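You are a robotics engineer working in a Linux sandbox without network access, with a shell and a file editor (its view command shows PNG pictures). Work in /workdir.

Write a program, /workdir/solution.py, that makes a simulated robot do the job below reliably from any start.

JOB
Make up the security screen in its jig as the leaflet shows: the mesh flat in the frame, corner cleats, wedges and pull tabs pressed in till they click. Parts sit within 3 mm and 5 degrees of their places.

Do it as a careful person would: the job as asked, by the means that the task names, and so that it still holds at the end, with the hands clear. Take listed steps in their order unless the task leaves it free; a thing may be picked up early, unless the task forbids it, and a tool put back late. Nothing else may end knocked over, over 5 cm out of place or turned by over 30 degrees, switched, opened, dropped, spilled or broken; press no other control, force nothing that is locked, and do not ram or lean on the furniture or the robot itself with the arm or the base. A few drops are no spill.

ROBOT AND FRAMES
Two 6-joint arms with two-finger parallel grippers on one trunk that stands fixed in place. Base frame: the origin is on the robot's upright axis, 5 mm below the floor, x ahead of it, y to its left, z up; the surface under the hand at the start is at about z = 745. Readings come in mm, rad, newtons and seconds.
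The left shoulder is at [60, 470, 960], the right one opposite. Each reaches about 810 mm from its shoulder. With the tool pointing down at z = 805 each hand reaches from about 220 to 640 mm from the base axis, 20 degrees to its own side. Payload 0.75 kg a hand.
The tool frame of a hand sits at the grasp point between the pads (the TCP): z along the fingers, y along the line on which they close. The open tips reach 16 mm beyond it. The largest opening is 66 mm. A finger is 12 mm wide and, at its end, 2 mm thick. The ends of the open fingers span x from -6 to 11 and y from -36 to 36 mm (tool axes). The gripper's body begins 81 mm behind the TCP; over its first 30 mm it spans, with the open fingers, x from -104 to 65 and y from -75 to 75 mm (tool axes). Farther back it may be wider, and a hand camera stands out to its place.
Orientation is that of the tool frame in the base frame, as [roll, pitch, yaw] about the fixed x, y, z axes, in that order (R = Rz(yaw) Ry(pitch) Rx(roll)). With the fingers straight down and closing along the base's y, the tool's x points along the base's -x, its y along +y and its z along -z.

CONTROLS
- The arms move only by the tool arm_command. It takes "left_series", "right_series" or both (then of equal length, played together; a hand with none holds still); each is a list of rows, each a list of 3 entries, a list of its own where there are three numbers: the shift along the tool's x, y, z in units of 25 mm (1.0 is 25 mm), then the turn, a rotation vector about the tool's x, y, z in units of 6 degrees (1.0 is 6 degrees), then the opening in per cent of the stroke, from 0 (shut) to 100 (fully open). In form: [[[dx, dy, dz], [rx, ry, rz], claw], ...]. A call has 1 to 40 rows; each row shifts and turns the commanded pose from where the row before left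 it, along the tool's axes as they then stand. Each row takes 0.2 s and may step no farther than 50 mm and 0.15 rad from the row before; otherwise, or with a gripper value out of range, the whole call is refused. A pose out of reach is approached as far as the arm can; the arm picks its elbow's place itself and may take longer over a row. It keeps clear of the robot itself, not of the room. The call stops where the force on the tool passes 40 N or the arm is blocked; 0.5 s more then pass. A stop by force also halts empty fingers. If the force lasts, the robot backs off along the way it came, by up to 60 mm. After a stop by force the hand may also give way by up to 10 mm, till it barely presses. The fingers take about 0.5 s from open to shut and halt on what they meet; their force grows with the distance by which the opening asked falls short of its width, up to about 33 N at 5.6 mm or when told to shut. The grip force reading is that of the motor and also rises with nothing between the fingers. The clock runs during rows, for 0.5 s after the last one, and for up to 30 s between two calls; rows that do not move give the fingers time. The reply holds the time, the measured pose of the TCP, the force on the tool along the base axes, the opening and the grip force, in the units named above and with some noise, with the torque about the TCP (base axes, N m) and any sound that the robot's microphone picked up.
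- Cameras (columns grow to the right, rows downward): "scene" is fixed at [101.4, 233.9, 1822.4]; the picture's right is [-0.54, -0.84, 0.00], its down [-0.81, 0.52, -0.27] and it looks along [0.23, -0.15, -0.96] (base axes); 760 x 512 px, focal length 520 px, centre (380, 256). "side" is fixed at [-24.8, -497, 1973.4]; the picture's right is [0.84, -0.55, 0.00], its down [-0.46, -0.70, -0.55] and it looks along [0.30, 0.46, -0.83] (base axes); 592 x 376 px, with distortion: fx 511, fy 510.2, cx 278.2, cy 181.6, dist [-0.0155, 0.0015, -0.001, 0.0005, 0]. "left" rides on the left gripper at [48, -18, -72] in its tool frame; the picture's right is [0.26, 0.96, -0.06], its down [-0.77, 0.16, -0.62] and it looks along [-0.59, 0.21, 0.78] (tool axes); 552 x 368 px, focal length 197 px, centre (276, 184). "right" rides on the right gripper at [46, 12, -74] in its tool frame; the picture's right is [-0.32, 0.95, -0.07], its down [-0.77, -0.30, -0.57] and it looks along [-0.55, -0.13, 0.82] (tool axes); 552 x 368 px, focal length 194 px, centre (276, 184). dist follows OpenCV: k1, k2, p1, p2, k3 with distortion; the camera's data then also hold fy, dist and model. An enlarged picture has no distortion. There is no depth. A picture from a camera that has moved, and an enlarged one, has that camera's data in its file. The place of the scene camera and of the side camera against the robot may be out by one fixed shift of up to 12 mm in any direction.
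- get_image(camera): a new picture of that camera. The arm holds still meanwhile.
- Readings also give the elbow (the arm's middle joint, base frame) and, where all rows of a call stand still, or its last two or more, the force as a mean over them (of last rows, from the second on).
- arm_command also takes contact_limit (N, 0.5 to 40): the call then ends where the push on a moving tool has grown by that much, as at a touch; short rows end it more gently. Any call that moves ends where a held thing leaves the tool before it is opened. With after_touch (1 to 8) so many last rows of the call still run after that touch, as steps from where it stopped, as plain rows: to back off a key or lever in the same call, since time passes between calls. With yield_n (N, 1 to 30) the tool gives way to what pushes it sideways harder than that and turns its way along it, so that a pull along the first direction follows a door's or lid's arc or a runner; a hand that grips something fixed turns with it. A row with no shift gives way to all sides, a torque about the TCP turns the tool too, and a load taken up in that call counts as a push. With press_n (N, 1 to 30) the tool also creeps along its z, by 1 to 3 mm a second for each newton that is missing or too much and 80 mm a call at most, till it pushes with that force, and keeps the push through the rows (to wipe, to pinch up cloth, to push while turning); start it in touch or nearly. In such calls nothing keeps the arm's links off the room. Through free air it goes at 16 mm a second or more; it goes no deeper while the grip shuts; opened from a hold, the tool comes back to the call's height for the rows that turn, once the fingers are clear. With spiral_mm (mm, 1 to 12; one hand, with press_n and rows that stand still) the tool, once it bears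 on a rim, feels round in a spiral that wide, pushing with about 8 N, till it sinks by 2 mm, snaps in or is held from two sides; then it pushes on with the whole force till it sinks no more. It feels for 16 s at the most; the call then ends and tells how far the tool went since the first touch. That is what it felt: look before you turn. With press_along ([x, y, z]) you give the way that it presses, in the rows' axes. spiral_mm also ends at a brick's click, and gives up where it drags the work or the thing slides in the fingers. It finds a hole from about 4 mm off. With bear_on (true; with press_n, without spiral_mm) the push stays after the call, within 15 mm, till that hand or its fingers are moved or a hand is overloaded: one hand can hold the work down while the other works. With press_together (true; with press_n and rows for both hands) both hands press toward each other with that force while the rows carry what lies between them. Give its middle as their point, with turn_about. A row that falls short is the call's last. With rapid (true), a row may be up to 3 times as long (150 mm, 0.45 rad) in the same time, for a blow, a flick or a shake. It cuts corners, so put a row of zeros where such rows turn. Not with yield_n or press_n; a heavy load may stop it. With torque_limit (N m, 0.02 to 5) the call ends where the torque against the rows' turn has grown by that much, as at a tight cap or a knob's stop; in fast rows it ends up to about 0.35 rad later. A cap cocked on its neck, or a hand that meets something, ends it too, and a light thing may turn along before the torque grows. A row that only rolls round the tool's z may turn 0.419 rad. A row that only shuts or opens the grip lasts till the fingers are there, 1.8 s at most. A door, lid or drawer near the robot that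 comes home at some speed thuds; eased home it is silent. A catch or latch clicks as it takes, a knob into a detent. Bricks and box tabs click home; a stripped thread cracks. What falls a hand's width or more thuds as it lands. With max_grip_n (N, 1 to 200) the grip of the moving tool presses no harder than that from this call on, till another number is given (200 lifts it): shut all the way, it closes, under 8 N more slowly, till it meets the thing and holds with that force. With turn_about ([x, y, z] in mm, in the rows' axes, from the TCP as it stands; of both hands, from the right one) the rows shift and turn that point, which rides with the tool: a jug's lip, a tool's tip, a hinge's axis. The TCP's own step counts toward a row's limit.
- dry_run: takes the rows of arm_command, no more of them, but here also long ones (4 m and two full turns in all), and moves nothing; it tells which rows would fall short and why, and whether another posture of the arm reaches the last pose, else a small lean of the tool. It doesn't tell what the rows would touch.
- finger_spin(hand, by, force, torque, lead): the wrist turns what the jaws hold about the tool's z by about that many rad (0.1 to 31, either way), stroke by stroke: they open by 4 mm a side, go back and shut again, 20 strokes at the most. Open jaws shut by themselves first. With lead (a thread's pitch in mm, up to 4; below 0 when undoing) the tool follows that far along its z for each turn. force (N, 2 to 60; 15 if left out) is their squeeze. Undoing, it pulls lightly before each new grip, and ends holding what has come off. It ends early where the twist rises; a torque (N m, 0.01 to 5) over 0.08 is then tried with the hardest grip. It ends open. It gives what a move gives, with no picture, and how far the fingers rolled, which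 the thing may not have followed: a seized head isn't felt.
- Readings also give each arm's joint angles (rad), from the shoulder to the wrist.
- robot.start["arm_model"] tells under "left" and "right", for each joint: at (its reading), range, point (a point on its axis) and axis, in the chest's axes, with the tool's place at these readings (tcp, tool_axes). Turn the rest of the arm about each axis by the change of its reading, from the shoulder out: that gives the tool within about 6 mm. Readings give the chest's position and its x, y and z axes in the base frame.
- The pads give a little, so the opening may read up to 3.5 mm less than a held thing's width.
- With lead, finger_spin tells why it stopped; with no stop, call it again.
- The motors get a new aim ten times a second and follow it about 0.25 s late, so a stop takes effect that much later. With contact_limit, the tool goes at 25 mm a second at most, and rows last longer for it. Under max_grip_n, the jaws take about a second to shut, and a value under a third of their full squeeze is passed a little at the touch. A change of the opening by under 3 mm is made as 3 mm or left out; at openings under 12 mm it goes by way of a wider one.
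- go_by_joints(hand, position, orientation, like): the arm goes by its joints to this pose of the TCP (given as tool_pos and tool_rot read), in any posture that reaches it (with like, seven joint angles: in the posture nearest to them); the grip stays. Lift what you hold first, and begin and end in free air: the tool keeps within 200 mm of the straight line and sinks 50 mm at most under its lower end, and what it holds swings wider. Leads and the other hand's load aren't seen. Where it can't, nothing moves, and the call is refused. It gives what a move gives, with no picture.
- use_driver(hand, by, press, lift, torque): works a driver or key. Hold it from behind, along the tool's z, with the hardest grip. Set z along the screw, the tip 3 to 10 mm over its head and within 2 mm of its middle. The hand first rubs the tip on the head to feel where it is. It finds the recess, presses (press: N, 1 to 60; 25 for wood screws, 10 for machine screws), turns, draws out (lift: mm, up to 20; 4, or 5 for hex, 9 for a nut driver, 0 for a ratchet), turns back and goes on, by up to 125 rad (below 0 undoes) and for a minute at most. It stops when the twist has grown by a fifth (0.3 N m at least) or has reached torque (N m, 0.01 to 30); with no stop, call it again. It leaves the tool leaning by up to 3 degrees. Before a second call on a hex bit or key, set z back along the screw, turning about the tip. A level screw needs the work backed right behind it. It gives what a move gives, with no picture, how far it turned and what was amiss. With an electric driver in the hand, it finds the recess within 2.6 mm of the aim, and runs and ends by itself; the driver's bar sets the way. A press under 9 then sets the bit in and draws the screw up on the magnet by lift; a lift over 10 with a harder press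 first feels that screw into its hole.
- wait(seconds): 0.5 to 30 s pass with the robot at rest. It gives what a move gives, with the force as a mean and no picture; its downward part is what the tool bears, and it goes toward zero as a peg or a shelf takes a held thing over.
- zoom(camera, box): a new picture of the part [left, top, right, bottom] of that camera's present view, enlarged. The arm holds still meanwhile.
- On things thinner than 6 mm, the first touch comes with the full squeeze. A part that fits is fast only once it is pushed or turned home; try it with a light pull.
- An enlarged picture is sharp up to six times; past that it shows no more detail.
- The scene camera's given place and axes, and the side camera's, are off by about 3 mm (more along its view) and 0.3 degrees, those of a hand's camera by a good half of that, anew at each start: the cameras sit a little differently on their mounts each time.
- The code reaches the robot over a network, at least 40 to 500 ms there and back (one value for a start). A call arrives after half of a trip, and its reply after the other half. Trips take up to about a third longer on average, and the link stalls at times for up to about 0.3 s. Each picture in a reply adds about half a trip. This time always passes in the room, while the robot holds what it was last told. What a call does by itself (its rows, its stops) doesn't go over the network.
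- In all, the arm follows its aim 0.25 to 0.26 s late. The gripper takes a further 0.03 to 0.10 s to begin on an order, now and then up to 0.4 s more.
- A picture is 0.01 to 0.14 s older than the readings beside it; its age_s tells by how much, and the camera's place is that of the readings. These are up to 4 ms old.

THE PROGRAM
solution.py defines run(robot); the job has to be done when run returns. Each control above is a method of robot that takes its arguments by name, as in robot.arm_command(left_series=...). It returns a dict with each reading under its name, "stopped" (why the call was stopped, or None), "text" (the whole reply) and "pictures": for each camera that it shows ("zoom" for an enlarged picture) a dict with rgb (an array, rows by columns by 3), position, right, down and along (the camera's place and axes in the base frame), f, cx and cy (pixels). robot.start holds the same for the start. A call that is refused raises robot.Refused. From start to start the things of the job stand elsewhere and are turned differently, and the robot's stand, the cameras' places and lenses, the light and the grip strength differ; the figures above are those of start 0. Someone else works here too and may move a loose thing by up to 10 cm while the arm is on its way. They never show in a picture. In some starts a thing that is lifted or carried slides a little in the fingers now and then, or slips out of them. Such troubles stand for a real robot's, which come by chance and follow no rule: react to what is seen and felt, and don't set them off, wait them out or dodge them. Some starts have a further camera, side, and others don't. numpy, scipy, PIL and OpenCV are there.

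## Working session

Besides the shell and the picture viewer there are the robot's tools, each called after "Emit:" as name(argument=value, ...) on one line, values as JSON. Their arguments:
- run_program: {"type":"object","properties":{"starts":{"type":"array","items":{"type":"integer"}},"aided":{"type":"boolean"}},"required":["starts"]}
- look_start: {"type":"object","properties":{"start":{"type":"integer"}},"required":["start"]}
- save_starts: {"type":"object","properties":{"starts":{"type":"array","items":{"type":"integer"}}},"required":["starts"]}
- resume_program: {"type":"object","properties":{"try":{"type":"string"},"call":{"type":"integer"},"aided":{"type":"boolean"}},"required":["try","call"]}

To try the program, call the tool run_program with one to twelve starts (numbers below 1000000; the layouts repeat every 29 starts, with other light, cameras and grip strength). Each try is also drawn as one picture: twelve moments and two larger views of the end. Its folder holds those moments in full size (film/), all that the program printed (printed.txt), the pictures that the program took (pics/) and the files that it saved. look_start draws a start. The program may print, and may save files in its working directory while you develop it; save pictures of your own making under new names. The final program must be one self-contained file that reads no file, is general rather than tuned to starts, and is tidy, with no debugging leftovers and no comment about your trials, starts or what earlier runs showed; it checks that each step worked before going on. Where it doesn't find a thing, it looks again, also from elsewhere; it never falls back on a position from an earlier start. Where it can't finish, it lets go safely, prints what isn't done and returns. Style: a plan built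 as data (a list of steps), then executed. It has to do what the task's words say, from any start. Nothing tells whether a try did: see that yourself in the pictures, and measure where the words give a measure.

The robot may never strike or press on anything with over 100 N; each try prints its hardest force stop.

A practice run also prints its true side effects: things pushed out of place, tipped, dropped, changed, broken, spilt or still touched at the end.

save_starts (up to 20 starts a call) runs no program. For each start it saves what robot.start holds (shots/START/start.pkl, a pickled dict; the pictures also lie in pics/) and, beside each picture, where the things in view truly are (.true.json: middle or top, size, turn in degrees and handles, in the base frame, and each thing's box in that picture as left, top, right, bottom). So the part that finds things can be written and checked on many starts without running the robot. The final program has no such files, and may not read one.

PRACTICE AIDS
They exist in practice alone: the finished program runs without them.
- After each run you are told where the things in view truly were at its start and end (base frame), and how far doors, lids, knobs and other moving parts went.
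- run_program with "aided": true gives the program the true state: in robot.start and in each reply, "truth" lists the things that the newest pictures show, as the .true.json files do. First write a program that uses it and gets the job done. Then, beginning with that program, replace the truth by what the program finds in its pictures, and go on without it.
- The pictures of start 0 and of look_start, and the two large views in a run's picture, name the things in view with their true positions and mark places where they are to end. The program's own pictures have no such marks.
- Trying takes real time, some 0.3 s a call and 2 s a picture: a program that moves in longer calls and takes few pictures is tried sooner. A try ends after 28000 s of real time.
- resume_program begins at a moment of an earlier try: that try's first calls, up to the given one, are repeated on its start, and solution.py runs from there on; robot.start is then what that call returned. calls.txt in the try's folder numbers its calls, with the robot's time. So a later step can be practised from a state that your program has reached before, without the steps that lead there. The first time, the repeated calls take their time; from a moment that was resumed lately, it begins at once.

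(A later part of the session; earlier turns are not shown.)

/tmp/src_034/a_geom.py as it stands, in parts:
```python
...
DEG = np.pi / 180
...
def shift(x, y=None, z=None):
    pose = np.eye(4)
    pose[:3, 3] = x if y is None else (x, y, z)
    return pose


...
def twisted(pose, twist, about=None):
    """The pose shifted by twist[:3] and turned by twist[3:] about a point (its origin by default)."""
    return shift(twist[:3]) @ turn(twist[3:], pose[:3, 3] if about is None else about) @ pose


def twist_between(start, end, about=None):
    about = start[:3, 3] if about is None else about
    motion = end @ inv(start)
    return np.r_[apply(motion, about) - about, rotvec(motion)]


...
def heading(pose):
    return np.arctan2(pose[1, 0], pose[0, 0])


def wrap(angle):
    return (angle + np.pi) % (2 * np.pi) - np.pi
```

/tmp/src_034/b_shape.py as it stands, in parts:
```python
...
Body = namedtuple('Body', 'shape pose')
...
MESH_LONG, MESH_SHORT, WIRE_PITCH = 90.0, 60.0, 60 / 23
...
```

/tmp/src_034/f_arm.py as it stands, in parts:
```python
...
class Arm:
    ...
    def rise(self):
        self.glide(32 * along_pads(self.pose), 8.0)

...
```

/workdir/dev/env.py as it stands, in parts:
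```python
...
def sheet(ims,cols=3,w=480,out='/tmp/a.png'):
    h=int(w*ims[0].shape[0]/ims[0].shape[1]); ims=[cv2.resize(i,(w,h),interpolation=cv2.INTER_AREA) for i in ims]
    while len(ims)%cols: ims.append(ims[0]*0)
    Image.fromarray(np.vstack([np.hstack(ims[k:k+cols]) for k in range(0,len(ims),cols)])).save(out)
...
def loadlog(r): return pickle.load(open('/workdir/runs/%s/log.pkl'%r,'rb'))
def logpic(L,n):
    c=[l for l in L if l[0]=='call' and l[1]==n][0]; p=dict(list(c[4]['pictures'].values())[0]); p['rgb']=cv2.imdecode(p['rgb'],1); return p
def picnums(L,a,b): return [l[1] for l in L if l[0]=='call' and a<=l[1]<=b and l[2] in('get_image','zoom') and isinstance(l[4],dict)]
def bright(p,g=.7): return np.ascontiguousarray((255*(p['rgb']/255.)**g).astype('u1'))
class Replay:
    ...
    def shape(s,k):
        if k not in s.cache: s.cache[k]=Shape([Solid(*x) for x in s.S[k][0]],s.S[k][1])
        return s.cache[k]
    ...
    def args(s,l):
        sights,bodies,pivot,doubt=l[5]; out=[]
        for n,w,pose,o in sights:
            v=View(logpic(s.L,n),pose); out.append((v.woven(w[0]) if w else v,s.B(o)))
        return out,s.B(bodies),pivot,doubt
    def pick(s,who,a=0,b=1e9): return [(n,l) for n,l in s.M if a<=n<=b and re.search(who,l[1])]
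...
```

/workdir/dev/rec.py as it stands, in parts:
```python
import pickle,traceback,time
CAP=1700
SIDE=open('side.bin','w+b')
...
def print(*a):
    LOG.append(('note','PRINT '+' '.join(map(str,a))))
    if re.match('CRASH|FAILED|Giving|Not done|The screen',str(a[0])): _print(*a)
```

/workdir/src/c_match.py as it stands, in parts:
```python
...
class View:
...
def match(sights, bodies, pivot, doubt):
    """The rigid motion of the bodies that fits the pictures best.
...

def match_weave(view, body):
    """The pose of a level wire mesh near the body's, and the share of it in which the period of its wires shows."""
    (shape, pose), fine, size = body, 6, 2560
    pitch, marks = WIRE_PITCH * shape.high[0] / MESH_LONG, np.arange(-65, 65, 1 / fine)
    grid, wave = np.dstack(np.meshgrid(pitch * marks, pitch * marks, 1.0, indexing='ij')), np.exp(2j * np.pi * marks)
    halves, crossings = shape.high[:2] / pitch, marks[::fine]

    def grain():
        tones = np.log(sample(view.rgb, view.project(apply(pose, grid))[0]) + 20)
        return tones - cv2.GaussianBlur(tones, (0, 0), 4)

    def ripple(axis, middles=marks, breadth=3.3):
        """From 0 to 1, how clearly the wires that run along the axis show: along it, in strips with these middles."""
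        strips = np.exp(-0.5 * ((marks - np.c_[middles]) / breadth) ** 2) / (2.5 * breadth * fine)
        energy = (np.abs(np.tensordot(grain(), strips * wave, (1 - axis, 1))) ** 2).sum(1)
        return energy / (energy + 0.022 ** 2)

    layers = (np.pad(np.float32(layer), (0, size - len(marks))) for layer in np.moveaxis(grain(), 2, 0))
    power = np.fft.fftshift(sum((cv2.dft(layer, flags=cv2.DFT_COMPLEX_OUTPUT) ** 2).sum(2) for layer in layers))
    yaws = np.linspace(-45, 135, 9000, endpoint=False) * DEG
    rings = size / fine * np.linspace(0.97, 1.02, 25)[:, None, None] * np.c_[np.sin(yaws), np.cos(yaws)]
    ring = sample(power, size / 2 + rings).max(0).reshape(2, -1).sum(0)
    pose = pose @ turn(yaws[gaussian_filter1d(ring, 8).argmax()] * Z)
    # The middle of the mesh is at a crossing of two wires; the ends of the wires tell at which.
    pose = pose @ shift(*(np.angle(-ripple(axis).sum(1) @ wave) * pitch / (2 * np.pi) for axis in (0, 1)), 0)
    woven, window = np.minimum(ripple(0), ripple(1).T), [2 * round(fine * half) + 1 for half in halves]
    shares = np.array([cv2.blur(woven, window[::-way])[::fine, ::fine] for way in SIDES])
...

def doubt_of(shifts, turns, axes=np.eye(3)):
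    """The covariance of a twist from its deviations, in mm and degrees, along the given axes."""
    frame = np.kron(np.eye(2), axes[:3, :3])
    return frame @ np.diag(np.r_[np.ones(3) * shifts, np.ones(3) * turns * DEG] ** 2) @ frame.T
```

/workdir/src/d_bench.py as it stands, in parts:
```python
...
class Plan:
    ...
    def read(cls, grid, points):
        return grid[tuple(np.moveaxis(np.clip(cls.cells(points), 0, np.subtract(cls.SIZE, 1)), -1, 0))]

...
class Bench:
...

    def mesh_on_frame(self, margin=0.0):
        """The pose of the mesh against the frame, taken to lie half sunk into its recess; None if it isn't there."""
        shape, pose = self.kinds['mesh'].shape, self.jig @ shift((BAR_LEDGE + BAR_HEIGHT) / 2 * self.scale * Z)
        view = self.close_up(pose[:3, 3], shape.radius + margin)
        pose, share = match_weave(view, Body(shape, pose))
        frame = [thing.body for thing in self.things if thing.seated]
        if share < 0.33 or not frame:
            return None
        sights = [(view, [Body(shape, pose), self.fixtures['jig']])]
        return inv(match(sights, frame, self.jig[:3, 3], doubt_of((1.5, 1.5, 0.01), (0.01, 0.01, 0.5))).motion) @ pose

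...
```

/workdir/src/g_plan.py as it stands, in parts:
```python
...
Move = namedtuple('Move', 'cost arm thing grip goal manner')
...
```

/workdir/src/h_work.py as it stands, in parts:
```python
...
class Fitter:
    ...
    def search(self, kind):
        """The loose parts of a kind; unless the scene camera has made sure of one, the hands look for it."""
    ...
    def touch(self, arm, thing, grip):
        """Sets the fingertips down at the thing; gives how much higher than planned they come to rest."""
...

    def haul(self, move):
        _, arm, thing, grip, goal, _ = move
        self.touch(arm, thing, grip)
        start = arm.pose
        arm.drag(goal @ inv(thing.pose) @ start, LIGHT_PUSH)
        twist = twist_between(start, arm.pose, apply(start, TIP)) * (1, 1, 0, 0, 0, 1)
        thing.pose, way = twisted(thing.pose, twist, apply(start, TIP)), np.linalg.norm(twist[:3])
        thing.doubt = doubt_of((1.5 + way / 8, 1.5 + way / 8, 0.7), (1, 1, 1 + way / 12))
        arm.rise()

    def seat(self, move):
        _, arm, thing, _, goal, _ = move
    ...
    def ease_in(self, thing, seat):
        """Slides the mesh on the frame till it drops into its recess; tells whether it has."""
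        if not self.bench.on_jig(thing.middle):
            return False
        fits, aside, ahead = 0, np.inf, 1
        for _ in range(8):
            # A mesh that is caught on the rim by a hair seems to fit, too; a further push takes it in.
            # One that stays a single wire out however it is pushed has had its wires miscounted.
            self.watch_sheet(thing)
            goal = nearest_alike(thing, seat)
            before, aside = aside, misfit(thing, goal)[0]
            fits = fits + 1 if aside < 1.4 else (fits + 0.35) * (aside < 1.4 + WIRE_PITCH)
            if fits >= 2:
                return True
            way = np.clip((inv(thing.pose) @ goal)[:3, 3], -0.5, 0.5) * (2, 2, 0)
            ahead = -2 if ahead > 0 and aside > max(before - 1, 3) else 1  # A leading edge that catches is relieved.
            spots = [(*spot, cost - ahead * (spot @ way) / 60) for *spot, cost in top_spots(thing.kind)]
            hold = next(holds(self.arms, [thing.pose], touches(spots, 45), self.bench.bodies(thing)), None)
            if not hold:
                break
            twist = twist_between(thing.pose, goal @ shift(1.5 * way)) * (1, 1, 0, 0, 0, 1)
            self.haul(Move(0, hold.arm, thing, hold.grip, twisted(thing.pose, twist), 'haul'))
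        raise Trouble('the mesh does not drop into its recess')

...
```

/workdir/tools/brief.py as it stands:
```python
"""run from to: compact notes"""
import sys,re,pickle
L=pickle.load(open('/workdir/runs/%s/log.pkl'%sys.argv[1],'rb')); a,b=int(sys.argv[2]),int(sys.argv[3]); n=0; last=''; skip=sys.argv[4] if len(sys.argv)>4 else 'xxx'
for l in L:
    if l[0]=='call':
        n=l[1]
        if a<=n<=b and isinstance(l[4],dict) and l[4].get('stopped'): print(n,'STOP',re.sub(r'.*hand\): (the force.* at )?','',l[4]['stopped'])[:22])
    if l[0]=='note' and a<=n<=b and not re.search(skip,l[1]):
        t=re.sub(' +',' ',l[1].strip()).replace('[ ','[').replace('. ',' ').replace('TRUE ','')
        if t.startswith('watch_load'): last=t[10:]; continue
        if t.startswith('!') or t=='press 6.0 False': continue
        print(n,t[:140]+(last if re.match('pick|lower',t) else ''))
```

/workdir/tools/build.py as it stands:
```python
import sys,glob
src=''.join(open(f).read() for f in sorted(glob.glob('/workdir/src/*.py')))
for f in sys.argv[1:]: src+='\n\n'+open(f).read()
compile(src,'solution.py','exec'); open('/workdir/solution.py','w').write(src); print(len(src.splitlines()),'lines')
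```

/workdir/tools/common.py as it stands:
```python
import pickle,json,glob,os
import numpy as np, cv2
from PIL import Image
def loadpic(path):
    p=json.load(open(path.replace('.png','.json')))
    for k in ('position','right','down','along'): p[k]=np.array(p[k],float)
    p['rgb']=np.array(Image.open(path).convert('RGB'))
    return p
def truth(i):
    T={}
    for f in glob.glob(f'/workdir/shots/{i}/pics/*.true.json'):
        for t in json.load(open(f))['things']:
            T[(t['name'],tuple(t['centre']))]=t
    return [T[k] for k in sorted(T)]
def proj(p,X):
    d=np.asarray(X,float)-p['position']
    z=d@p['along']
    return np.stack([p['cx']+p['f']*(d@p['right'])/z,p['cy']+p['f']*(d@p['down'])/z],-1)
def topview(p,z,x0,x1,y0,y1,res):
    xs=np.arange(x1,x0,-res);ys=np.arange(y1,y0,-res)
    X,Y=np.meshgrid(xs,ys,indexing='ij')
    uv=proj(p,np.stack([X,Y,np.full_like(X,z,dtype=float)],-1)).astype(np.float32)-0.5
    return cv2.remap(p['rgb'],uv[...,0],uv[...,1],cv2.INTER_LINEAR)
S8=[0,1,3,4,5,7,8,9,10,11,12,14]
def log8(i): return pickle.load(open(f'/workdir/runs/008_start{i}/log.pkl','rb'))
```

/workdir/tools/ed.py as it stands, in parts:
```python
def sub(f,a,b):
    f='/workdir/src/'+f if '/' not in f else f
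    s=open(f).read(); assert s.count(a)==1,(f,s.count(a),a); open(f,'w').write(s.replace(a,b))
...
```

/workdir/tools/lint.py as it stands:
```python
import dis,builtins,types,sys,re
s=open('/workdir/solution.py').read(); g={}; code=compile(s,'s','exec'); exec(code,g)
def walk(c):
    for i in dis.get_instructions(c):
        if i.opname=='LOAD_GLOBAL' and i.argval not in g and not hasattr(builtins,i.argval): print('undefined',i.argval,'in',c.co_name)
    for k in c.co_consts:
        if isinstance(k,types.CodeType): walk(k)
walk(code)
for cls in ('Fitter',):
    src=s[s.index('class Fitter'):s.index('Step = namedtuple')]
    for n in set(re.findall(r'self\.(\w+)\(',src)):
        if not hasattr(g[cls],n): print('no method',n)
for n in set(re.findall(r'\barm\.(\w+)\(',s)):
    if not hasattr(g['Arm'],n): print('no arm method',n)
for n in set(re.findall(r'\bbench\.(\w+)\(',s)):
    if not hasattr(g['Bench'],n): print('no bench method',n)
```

```bash
cd /workdir && cat > /tmp/t1.py <<'EOF'
exec(open('/workdir/dev/env.py').read())
L=loadlog('034_start221')
print(picnums(L,430,484))
for l in L:
    if l[0]=='call' and l[1] in(454,): print([(x['name'][:12],x['centre'],x['yaw'],x['tilt']) for x in l[4]['truth'] if re.search('bar|sheet|cleat|jig',x['name'])])
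sheet([bright(logpic(L,455)),bright(logpic(L,458))],2,760)
EOF
python3 /tmp/t1.py
```

```text
[434, 438, 441, 455, 458, 467, 470, 484]
[('long frame b', [472.0, -7.0, 763.0], -89.0, 0), ('short frame ', [544.0, -104.0, 763.0], 1.0, 0), ('long frame b', [611.0, -3.0, 763.0], 91.0, 0), ('short frame ', [539.0, 94.0, 763.0], -179.0, 0), ('steel mesh s', [542.0, -5.0, 771.0], -90.0, 0), ('corner cleat', [475.0, 86.0, 770.0], -178.0, 0), ('corner cleat', [603.0, 90.0, 770.0], 91.0, 0), ('corner cleat', [480.0, -100.0, 770.0], -88.0, 0), ('corner cleat', [608.0, -96.0, 770.0], 1.0, 0)]
```

View /tmp/a.png

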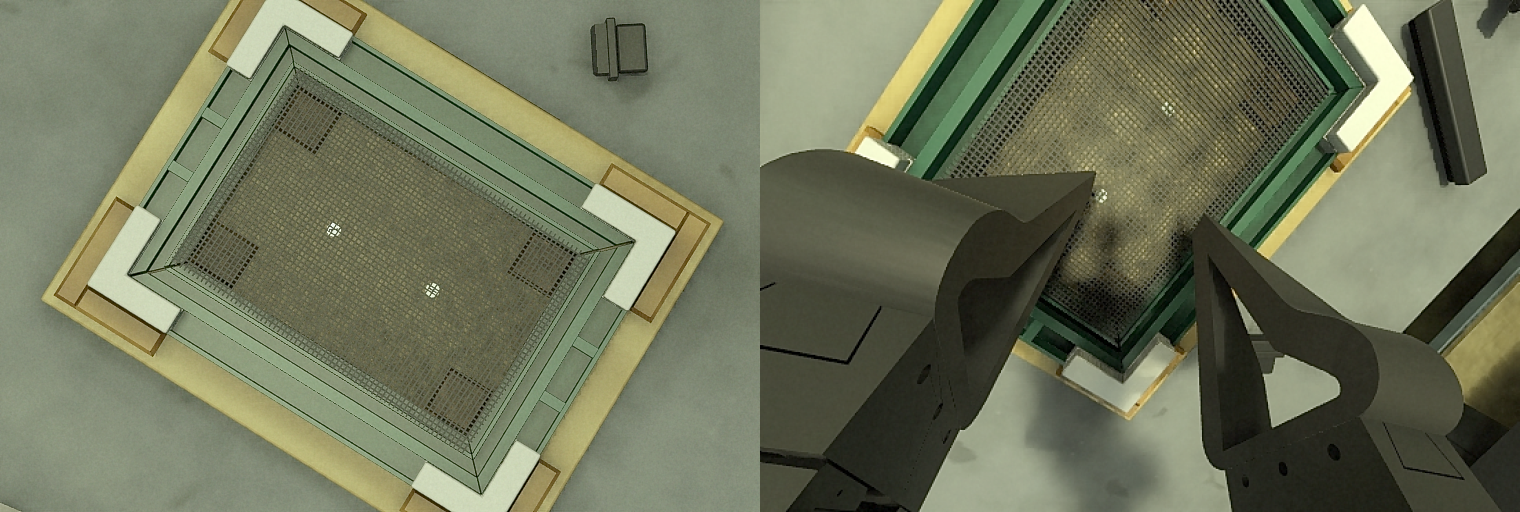

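```bash
cd /workdir && cat > /tmp/t1.py <<'EOF'
exec(open('/workdir/dev/env.py').read())
for r in "034s221 034s213 034s218 034s219 034s220 034s222 034s225 034s229 034s28 033s176 033s192 033s194 033s195 033s197".split():
    R=Replay(r.replace('s','_start')); P=R.pick('mesh_on_frame'); n,l=P[-1]; sights,bodies,pivot,doubt=R.args(l)
    t=[c[4]['truth'] for c in R.L if c[0]=='call' and c[1]==n][0]; C=np.array([x['centre'] for x in t if 'cleat' in x['name']]); Y_=[x['yaw'] for x in t if re.search('bar|cleat',x['name'])]
    jig=sights[0][1][1].pose; d=np.mean([wrap(4*(y*DEG-heading(jig)))/4/DEG for y in Y_]); out=''
    for a in (0.5,1.5):
        m=match(sights,bodies,pivot,doubt_of((2,2,.01),(.01,.01,a))); out+=' %s sh %.2f sc %.0f'%(twist_between(np.eye(4),m.motion,pivot)[[0,1,5]]*(1,1,1/DEG),m.share,m.score)
    m=match([(sights[0][0],bodies+sights[0][1][:1])],sights[0][1][1:],pivot,doubt_of((2,2,.01),(.01,.01,1)))
    print(r,'true-jig %.1f'%d,out,'jig',twist_between(np.eye(4),m.motion,pivot)[[0,1,5]]*(1,1,1/DEG),'mesh-jig %.1f true mesh-frame %.1f'%(wrap(2*(heading(sights[0][1][0].pose)-heading(jig)))/2/DEG, wrap(4*([x['yaw'] for x in t if 'sheet' in x['name']][0]*DEG-heading(jig)))/4/DEG-d))
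EOF
python3 /tmp/t1.py
```

```text
034s221 true-jig -0.0  [0.28 0.95 0.07] sh 0.54 sc 77 [0.28 0.95 0.07] sh 0.54 sc 77 jig [ 0.07 -0.04 -0.01] mesh-jig 0.0 true mesh-frame -2.4
034s213 true-jig -0.2  [ 0.03 -0.07  0.03] sh 0.69 sc 150 [ 0.03 -0.06  0.03] sh 0.69 sc 150 jig [-0.02  0.05 -0.05] mesh-jig 0.0 true mesh-frame -0.3
034s218 true-jig -0.1  [ 0.07  0.28 -0.11] sh 0.65 sc 139 [ 0.07  0.28 -0.11] sh 0.65 sc 139 jig [-0.03  0.01  0.03] mesh-jig -0.4 true mesh-frame -0.6
034s219 true-jig -0.3  [-0.31 -0.48  0.05] sh 0.47 sc 48 [ 0.05 -0.48  0.3 ] sh 0.47 sc 48 jig [ 0.02 -0.11 -0.  ] mesh-jig 0.1 true mesh-frame 0.0
034s220 true-jig -0.1  [-0.44 -0.09 -0.06] sh 0.50 sc 67 [-0.45 -0.09 -0.06] sh 0.50 sc 67 jig [ 0.03 -0.02 -0.02] mesh-jig -0.1 true mesh-frame 0.0
034s222 true-jig -0.1  [-0.1   0.38 -0.13] sh 0.64 sc 134 [-0.1   0.38 -0.13] sh 0.64 sc 134 jig [ 0.04 -0.    0.04] mesh-jig -0.4 true mesh-frame -1.0
034s225 true-jig -1.0  [-0.05  0.24 -0.17] sh 0.71 sc 165 [-0.05  0.24 -0.17] sh 0.71 sc 165 jig [-0.04 -0.08 -0.  ] mesh-jig -0.2 true mesh-frame 0.0
034s229 true-jig 0.3  [ 0.23  0.32 -0.01] sh 0.61 sc 128 [ 0.23  0.32 -0.01] sh 0.61 sc 128 jig [-0.02 -0.02  0.  ] mesh-jig -0.1 true mesh-frame 0.1
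034s28 true-jig -0.1  [-0.29 -0.07 -0.13] sh 0.56 sc 84 [-0.3  -0.07 -0.14] sh 0.56 sc 84 jig [ 0.02 -0.08 -0.05] mesh-jig -0.2 true mesh-frame -0.0
033s176 true-jig 0.1  [-0.54  0.04 -0.18] sh 0.53 sc 77 [-0.56  0.09 -0.2 ] sh 0.53 sc 76 jig [ 0.1  -0.02 -0.05] mesh-jig -0.2 true mesh-frame 0.1
033s192 true-jig -0.2  [-0.   -0.4   0.21] sh 0.54 sc 91 [-0.01 -0.39  0.22] sh 0.53 sc 90 jig [ 0.03 -0.02  0.  ] mesh-jig 0.0 true mesh-frame -0.1
033s194 true-jig -0.1  [ 0.35  0.02 -0.01] sh 0.69 sc 152 [ 0.35  0.02 -0.  ] sh 0.69 sc 153 jig [ 0.06 -0.06  0.02] mesh-jig 0.0 true mesh-frame 0.5
033s195 true-jig -0.1  [ 0.12  0.   -0.21] sh 0.70 sc 159 [ 0.12  0.   -0.21] sh 0.70 sc 159 jig [-0.04  0.02 -0.03] mesh-jig -0.1 true mesh-frame -0.0
033s197 true-jig -0.1  [ 0.12 -0.09 -0.1 ] sh 0.73 sc 170 [ 0.12 -0.09 -0.1 ] sh 0.73 sc 170 jig [-0.01  0.    0.02] mesh-jig 0.0 true mesh-frame -0.0
```

```bash
cd /workdir && cp src/c_match.py /tmp/c_old.py && cat > /tmp/e6.py <<'EOF'
exec(open('/workdir/tools/ed.py').read())
sub('c_match.py',"""    layers = (np.pad(np.float32(layer), (0, size - len(marks))) for layer in np.moveaxis(grain(), 2, 0))
""","""    clear_of_frame = np.outer(*np.clip((np.c_[halves] - 3 - np.abs(marks)) / 3, 0, 1))
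    layers = (np.pad(np.float32(layer * clear_of_frame), (0, size - len(marks))) for layer in np.moveaxis(grain(), 2, 0))
""")
EOF
python3 /tmp/e6.py; cat > /tmp/t1.py <<'EOF'
exec(open('/workdir/dev/env.py').read())
d=dict(globals()); s=open('/tmp/c_old.py').read(); exec(s[s.index('def match_weave'):s.index('def doubt_of')],d); old=d['match_weave']
for r in sys.argv[1:]:
    R=Replay(r.replace('s','_start')); out=''
    for n,l in R.pick('mesh_on_frame')[:5]:
        sights,bodies,pivot,doubt=R.args(l); jig=sights[0][1][1].pose; mesh=sights[0][1][0]; sc=mesh.shape.high[0]/90
        t=[c[4]['truth'] for c in R.L if c[0]=='call' and c[1]==n][0]; ty=[x['yaw'] for x in t if 'sheet' in x['name']][0]*DEG
        E=[wrap(4*(heading(f(sights[0][0],Body(mesh.shape,jig@shift(12.7*sc*Z)))[0])-ty))/4/DEG for f in(old,match_weave)]
        out+=' %.1f/%.1f'%tuple(E)
    print(r,out)
EOF
(python3 /tmp/t1.py 034s221 034s213 034s218 034s219 034s220 034s222 034s225 034s229 028s147 028s148 028s150 > /tmp/o1 & python3 /tmp/t1.py 034s28 033s176 033s192 033s194 033s195 033s197 028s151 028s153 028s154 028s155 028s159 > /tmp/o2; wait; cat /tmp/o1 /tmp/o2)
```

```text
034s221  3.4/-0.1 1.4/-0.2 1.3/-0.4 2.4/0.0
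034s213  0.2/0.2 0.5/0.5 0.5/0.4
034s218  0.0/-0.0 0.8/0.7 0.2/0.1 0.3/0.1
034s219  0.3/0.0 0.4/0.4 0.4/0.4 0.3/0.5 0.5/0.5
034s220  0.9/0.6 0.0/0.2
034s222  0.4/0.3 0.7/0.5
034s225  0.5/0.6 0.7/0.8 0.8/0.8
034s229  0.3/0.3 -0.5/-0.5 -0.5/-0.5 -0.5/-0.5 -0.5/-0.5
028s147  -0.1/-0.1 -0.1/-0.0 -0.5/-0.4 -0.6/-0.6 -0.4/-0.3
028s148  0.1/0.0 0.6/0.6 0.1/0.1 0.2/0.2 0.1/0.1
028s150  0.4/0.4 0.3/0.3 -0.3/-0.4 -0.4/-0.4
034s28  -0.1/0.1 -0.1/-0.3 -0.1/-0.0
033s176  0.4/-0.3 -0.3/-0.4 -0.4/-0.4
033s192  -0.6/-0.7 0.3/0.4 0.3/0.3 0.3/0.4 0.3/0.4
033s194  0.5/0.5 -0.3/-0.2 -0.4/-0.3
033s195  0.4/0.4 -0.4/-0.4 -0.1/-0.1 0.0/0.0
033s197  -1.1/-1.2 -0.3/-0.4 -0.5/-0.6 -0.5/-0.7 0.3/0.3
028s151  -0.5/-0.5 -0.3/-0.2 -0.4/-0.3 -0.3/-0.2 -0.4/-0.4
028s153  -0.3/-0.2 -0.2/0.1 -0.1/-0.0
028s154  -0.0/-0.1 -0.0/-0.0 0.2/0.3
028s155  0.6/0.5 0.7/0.7 0.5/0.7 0.6/0.6
028s159  0.1/0.1 -0.3/-0.3 0.0/-0.1 -0.4/-0.6 -0.3/-0.4
```

```bash
cd /workdir && cat > /tmp/e7.py <<'EOF'
exec(open('/workdir/tools/ed.py').read())
sub('h_work.py',"""    def haul(self, move):
        _, arm, thing, grip, goal, _ = move
        self.touch(arm, thing, grip)
        start = arm.pose
""","""    def haul(self, move):
        \"\"\"Drags a thing by its top; gives how much higher than thought that was.\"\"\"
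        _, arm, thing, grip, goal, _ = move
        felt, start = self.touch(arm, thing, grip), arm.pose
""")
sub('h_work.py',"""1 + way / 12))
        arm.rise()
""","""1 + way / 12))
        arm.rise()
        return felt
""")
sub('h_work.py',"""        fits, aside, ahead = 0, np.inf, 1
        for _ in range(8):""","""        fits, aside, ahead, sunk = 0, np.inf, 1, True
        for _ in range(10):""")
sub('h_work.py',"""            fits = fits + 1 if aside < 1.4 else (fits + 0.35) * (aside < 1.4 + WIRE_PITCH)
""","""            fits = fits + 1 if aside < 1.6 and sunk else (fits + 0.35) * (aside < 1.6 + sunk * WIRE_PITCH)
""")
sub('h_work.py',"""            self.haul(Move(0, hold.arm, thing, hold.grip, twisted(thing.pose, twist), 'haul'))
""","""            sunk = self.haul(Move(0, hold.arm, thing, hold.grip, twisted(thing.pose, twist), 'haul')) < 1
""")
EOF
python3 /tmp/e7.py; sed -i 's/^CAP=1700/CAP=1400/' dev/rec.py; python3 tools/brief.py 036_start221 484 710 | grep -c . ; python3 tools/show.py 036_start221 515 542 c 2>/dev/null | cut -c1-150 | head -30
```

```text
8
516 glide.glide.follow r 2 871.4 [594.4, -50.3, 784.5] F [-10.0, -6.6, 3.4] w 14.3
517 new.lower.sink r 1 872.3 [594.6, -50.0, 783.6] F [-11.5, -8.2, 4.8] w 14.3
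518 new.lower.sink r 1 873.1 [594.6, -49.8, 783.3] F [-13.5, -8.3, 5.2] w 14.3
519 enter.drag.follow r 1 874.0 [593.3, -52.5, 783.7] F [12.9, 8.1, -3.2] w 14.3
520 enter.drag.follow r 1 874.9 [593.7, -56.3, 782.6] F [8.8, 7.3, -2.2] w 14.3
521 enter.drag.follow r 1 875.8 [593.7, -56.6, 782.6] F [0.2, 0.5, -0.2] w 14.3
522 enter.drag.follow r 1 876.8 [593.3, -56.8, 782.7] F [6.3, 5.0, 4.5] w 14.3
523 enter.drag.follow r 1 877.7 [593.2, -56.8, 782.8] F [-1.2, 1.4, 3.5] w 14.3
524 enter.drag.follow r 1 878.5 [593.2, -56.8, 782.8] F [2.6, 3.9, 3.2] w 14.3
525 enter.drag.follow r 1 879.4 [593.2, -57.0, 782.9] F [4.9, 5.8, 3.8] w 14.3
526 enter.drag.follow r 1 880.3 [592.9, -57.1, 782.9] F [12.3, 9.8, 2.8] w 14.3
527 enter.drag.follow r 1 881.1 [592.9, -57.0, 783.1] F [-7.6, -2.3, 8.3] w 14.3
528 enter.drag.follow r 1 882.0 [592.8, -57.0, 783.1] F [-6.8, -2.2, 6.4] w 14.3
529 enter.drag.follow r 1 882.9 [592.8, -57.1, 783.0] F [2.0, 4.8, 5.2] w 14.3
530 enter.drag.follow r 1 883.7 [592.7, -57.0, 783.0] F [5.9, 8.6, 2.2] w 14.3
531 enter.drag.follow r 1 884.6 [592.7, -56.9, 783.1] F [1.8, 6.4, 3.0] w 14.3
532 enter.drag.follow r 1 885.7 [592.5, -57.1, 783.9] F [0.9, 7.5, 2.4] w 14.3
533 enter.drag.follow r 1 886.5 [592.8, -56.9, 783.1] F [9.3, 12.2, 3.2] w 14.3
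534 enter.drag.follow r 1 887.4 [592.9, -56.7, 783.2] F [-0.6, 6.9, 4.7] w 14.3
535 enter.drag.follow r 1 888.2 [592.9, -56.7, 783.1] F [8.0, 14.4, 3.1] w 14.3
536 enter.drag.follow r 1 889.1 [593.0, -57.1, 782.9] F [9.8, 6.6, 1.9] w 14.3
537 push_in.new.press r 2 890.2 [593.0, -57.0, 783.1] F [0.0, 2.6, 9.2] w 14.3
538 push_in.new.press r 3 891.4 [593.0, -57.1, 782.9] F [9.7, 7.0, 3.2] w 14.3
540 glide.glide.follow r 3 893.1 [589.4, -58.5, 788.6] F [3.6, 2.1, -4.0] w 14.3
541 arrive.arrive.follow r 18 897.8 [364.3, 115.5, 801.8] F [0.6, 1.8, 2.0] w 14.3
```

```bash
cd /workdir && python3 tools/build.py && python3 tools/lint.py; (timeout 500 python3 dev/rehearse.py 1 0 3 > /tmp/o1 2>&1 & timeout 500 python3 dev/rehearse.py 2 18 19 > /tmp/o2 2>&1; wait; cut -c1-600 /tmp/o1 /tmp/o2 | tail -12); python3 tools/build.py dev/dbg.py dev/rec.py
```

```text
2405 lines
0 1 long bar->[471. 399.] 2:- 3:- 8:sp0 12:rese 13:rerese 14:rerese
3 1 cleat->[340. 610.] 8:sp2 12:- 13:rese 14:rese
18 2 long bar->[747. 361.] 0:se/20 1:hase 3:rese 5:rese 8:sp0 9:se11/20 12:rese 13:rese 14:rerese
19 2 tab->[408. 216.] 0:re12se8/24 3:ha7harese 8:sp0 9:se11/20 10:- 12:- 13:rese 14:rese
2527 lines
```

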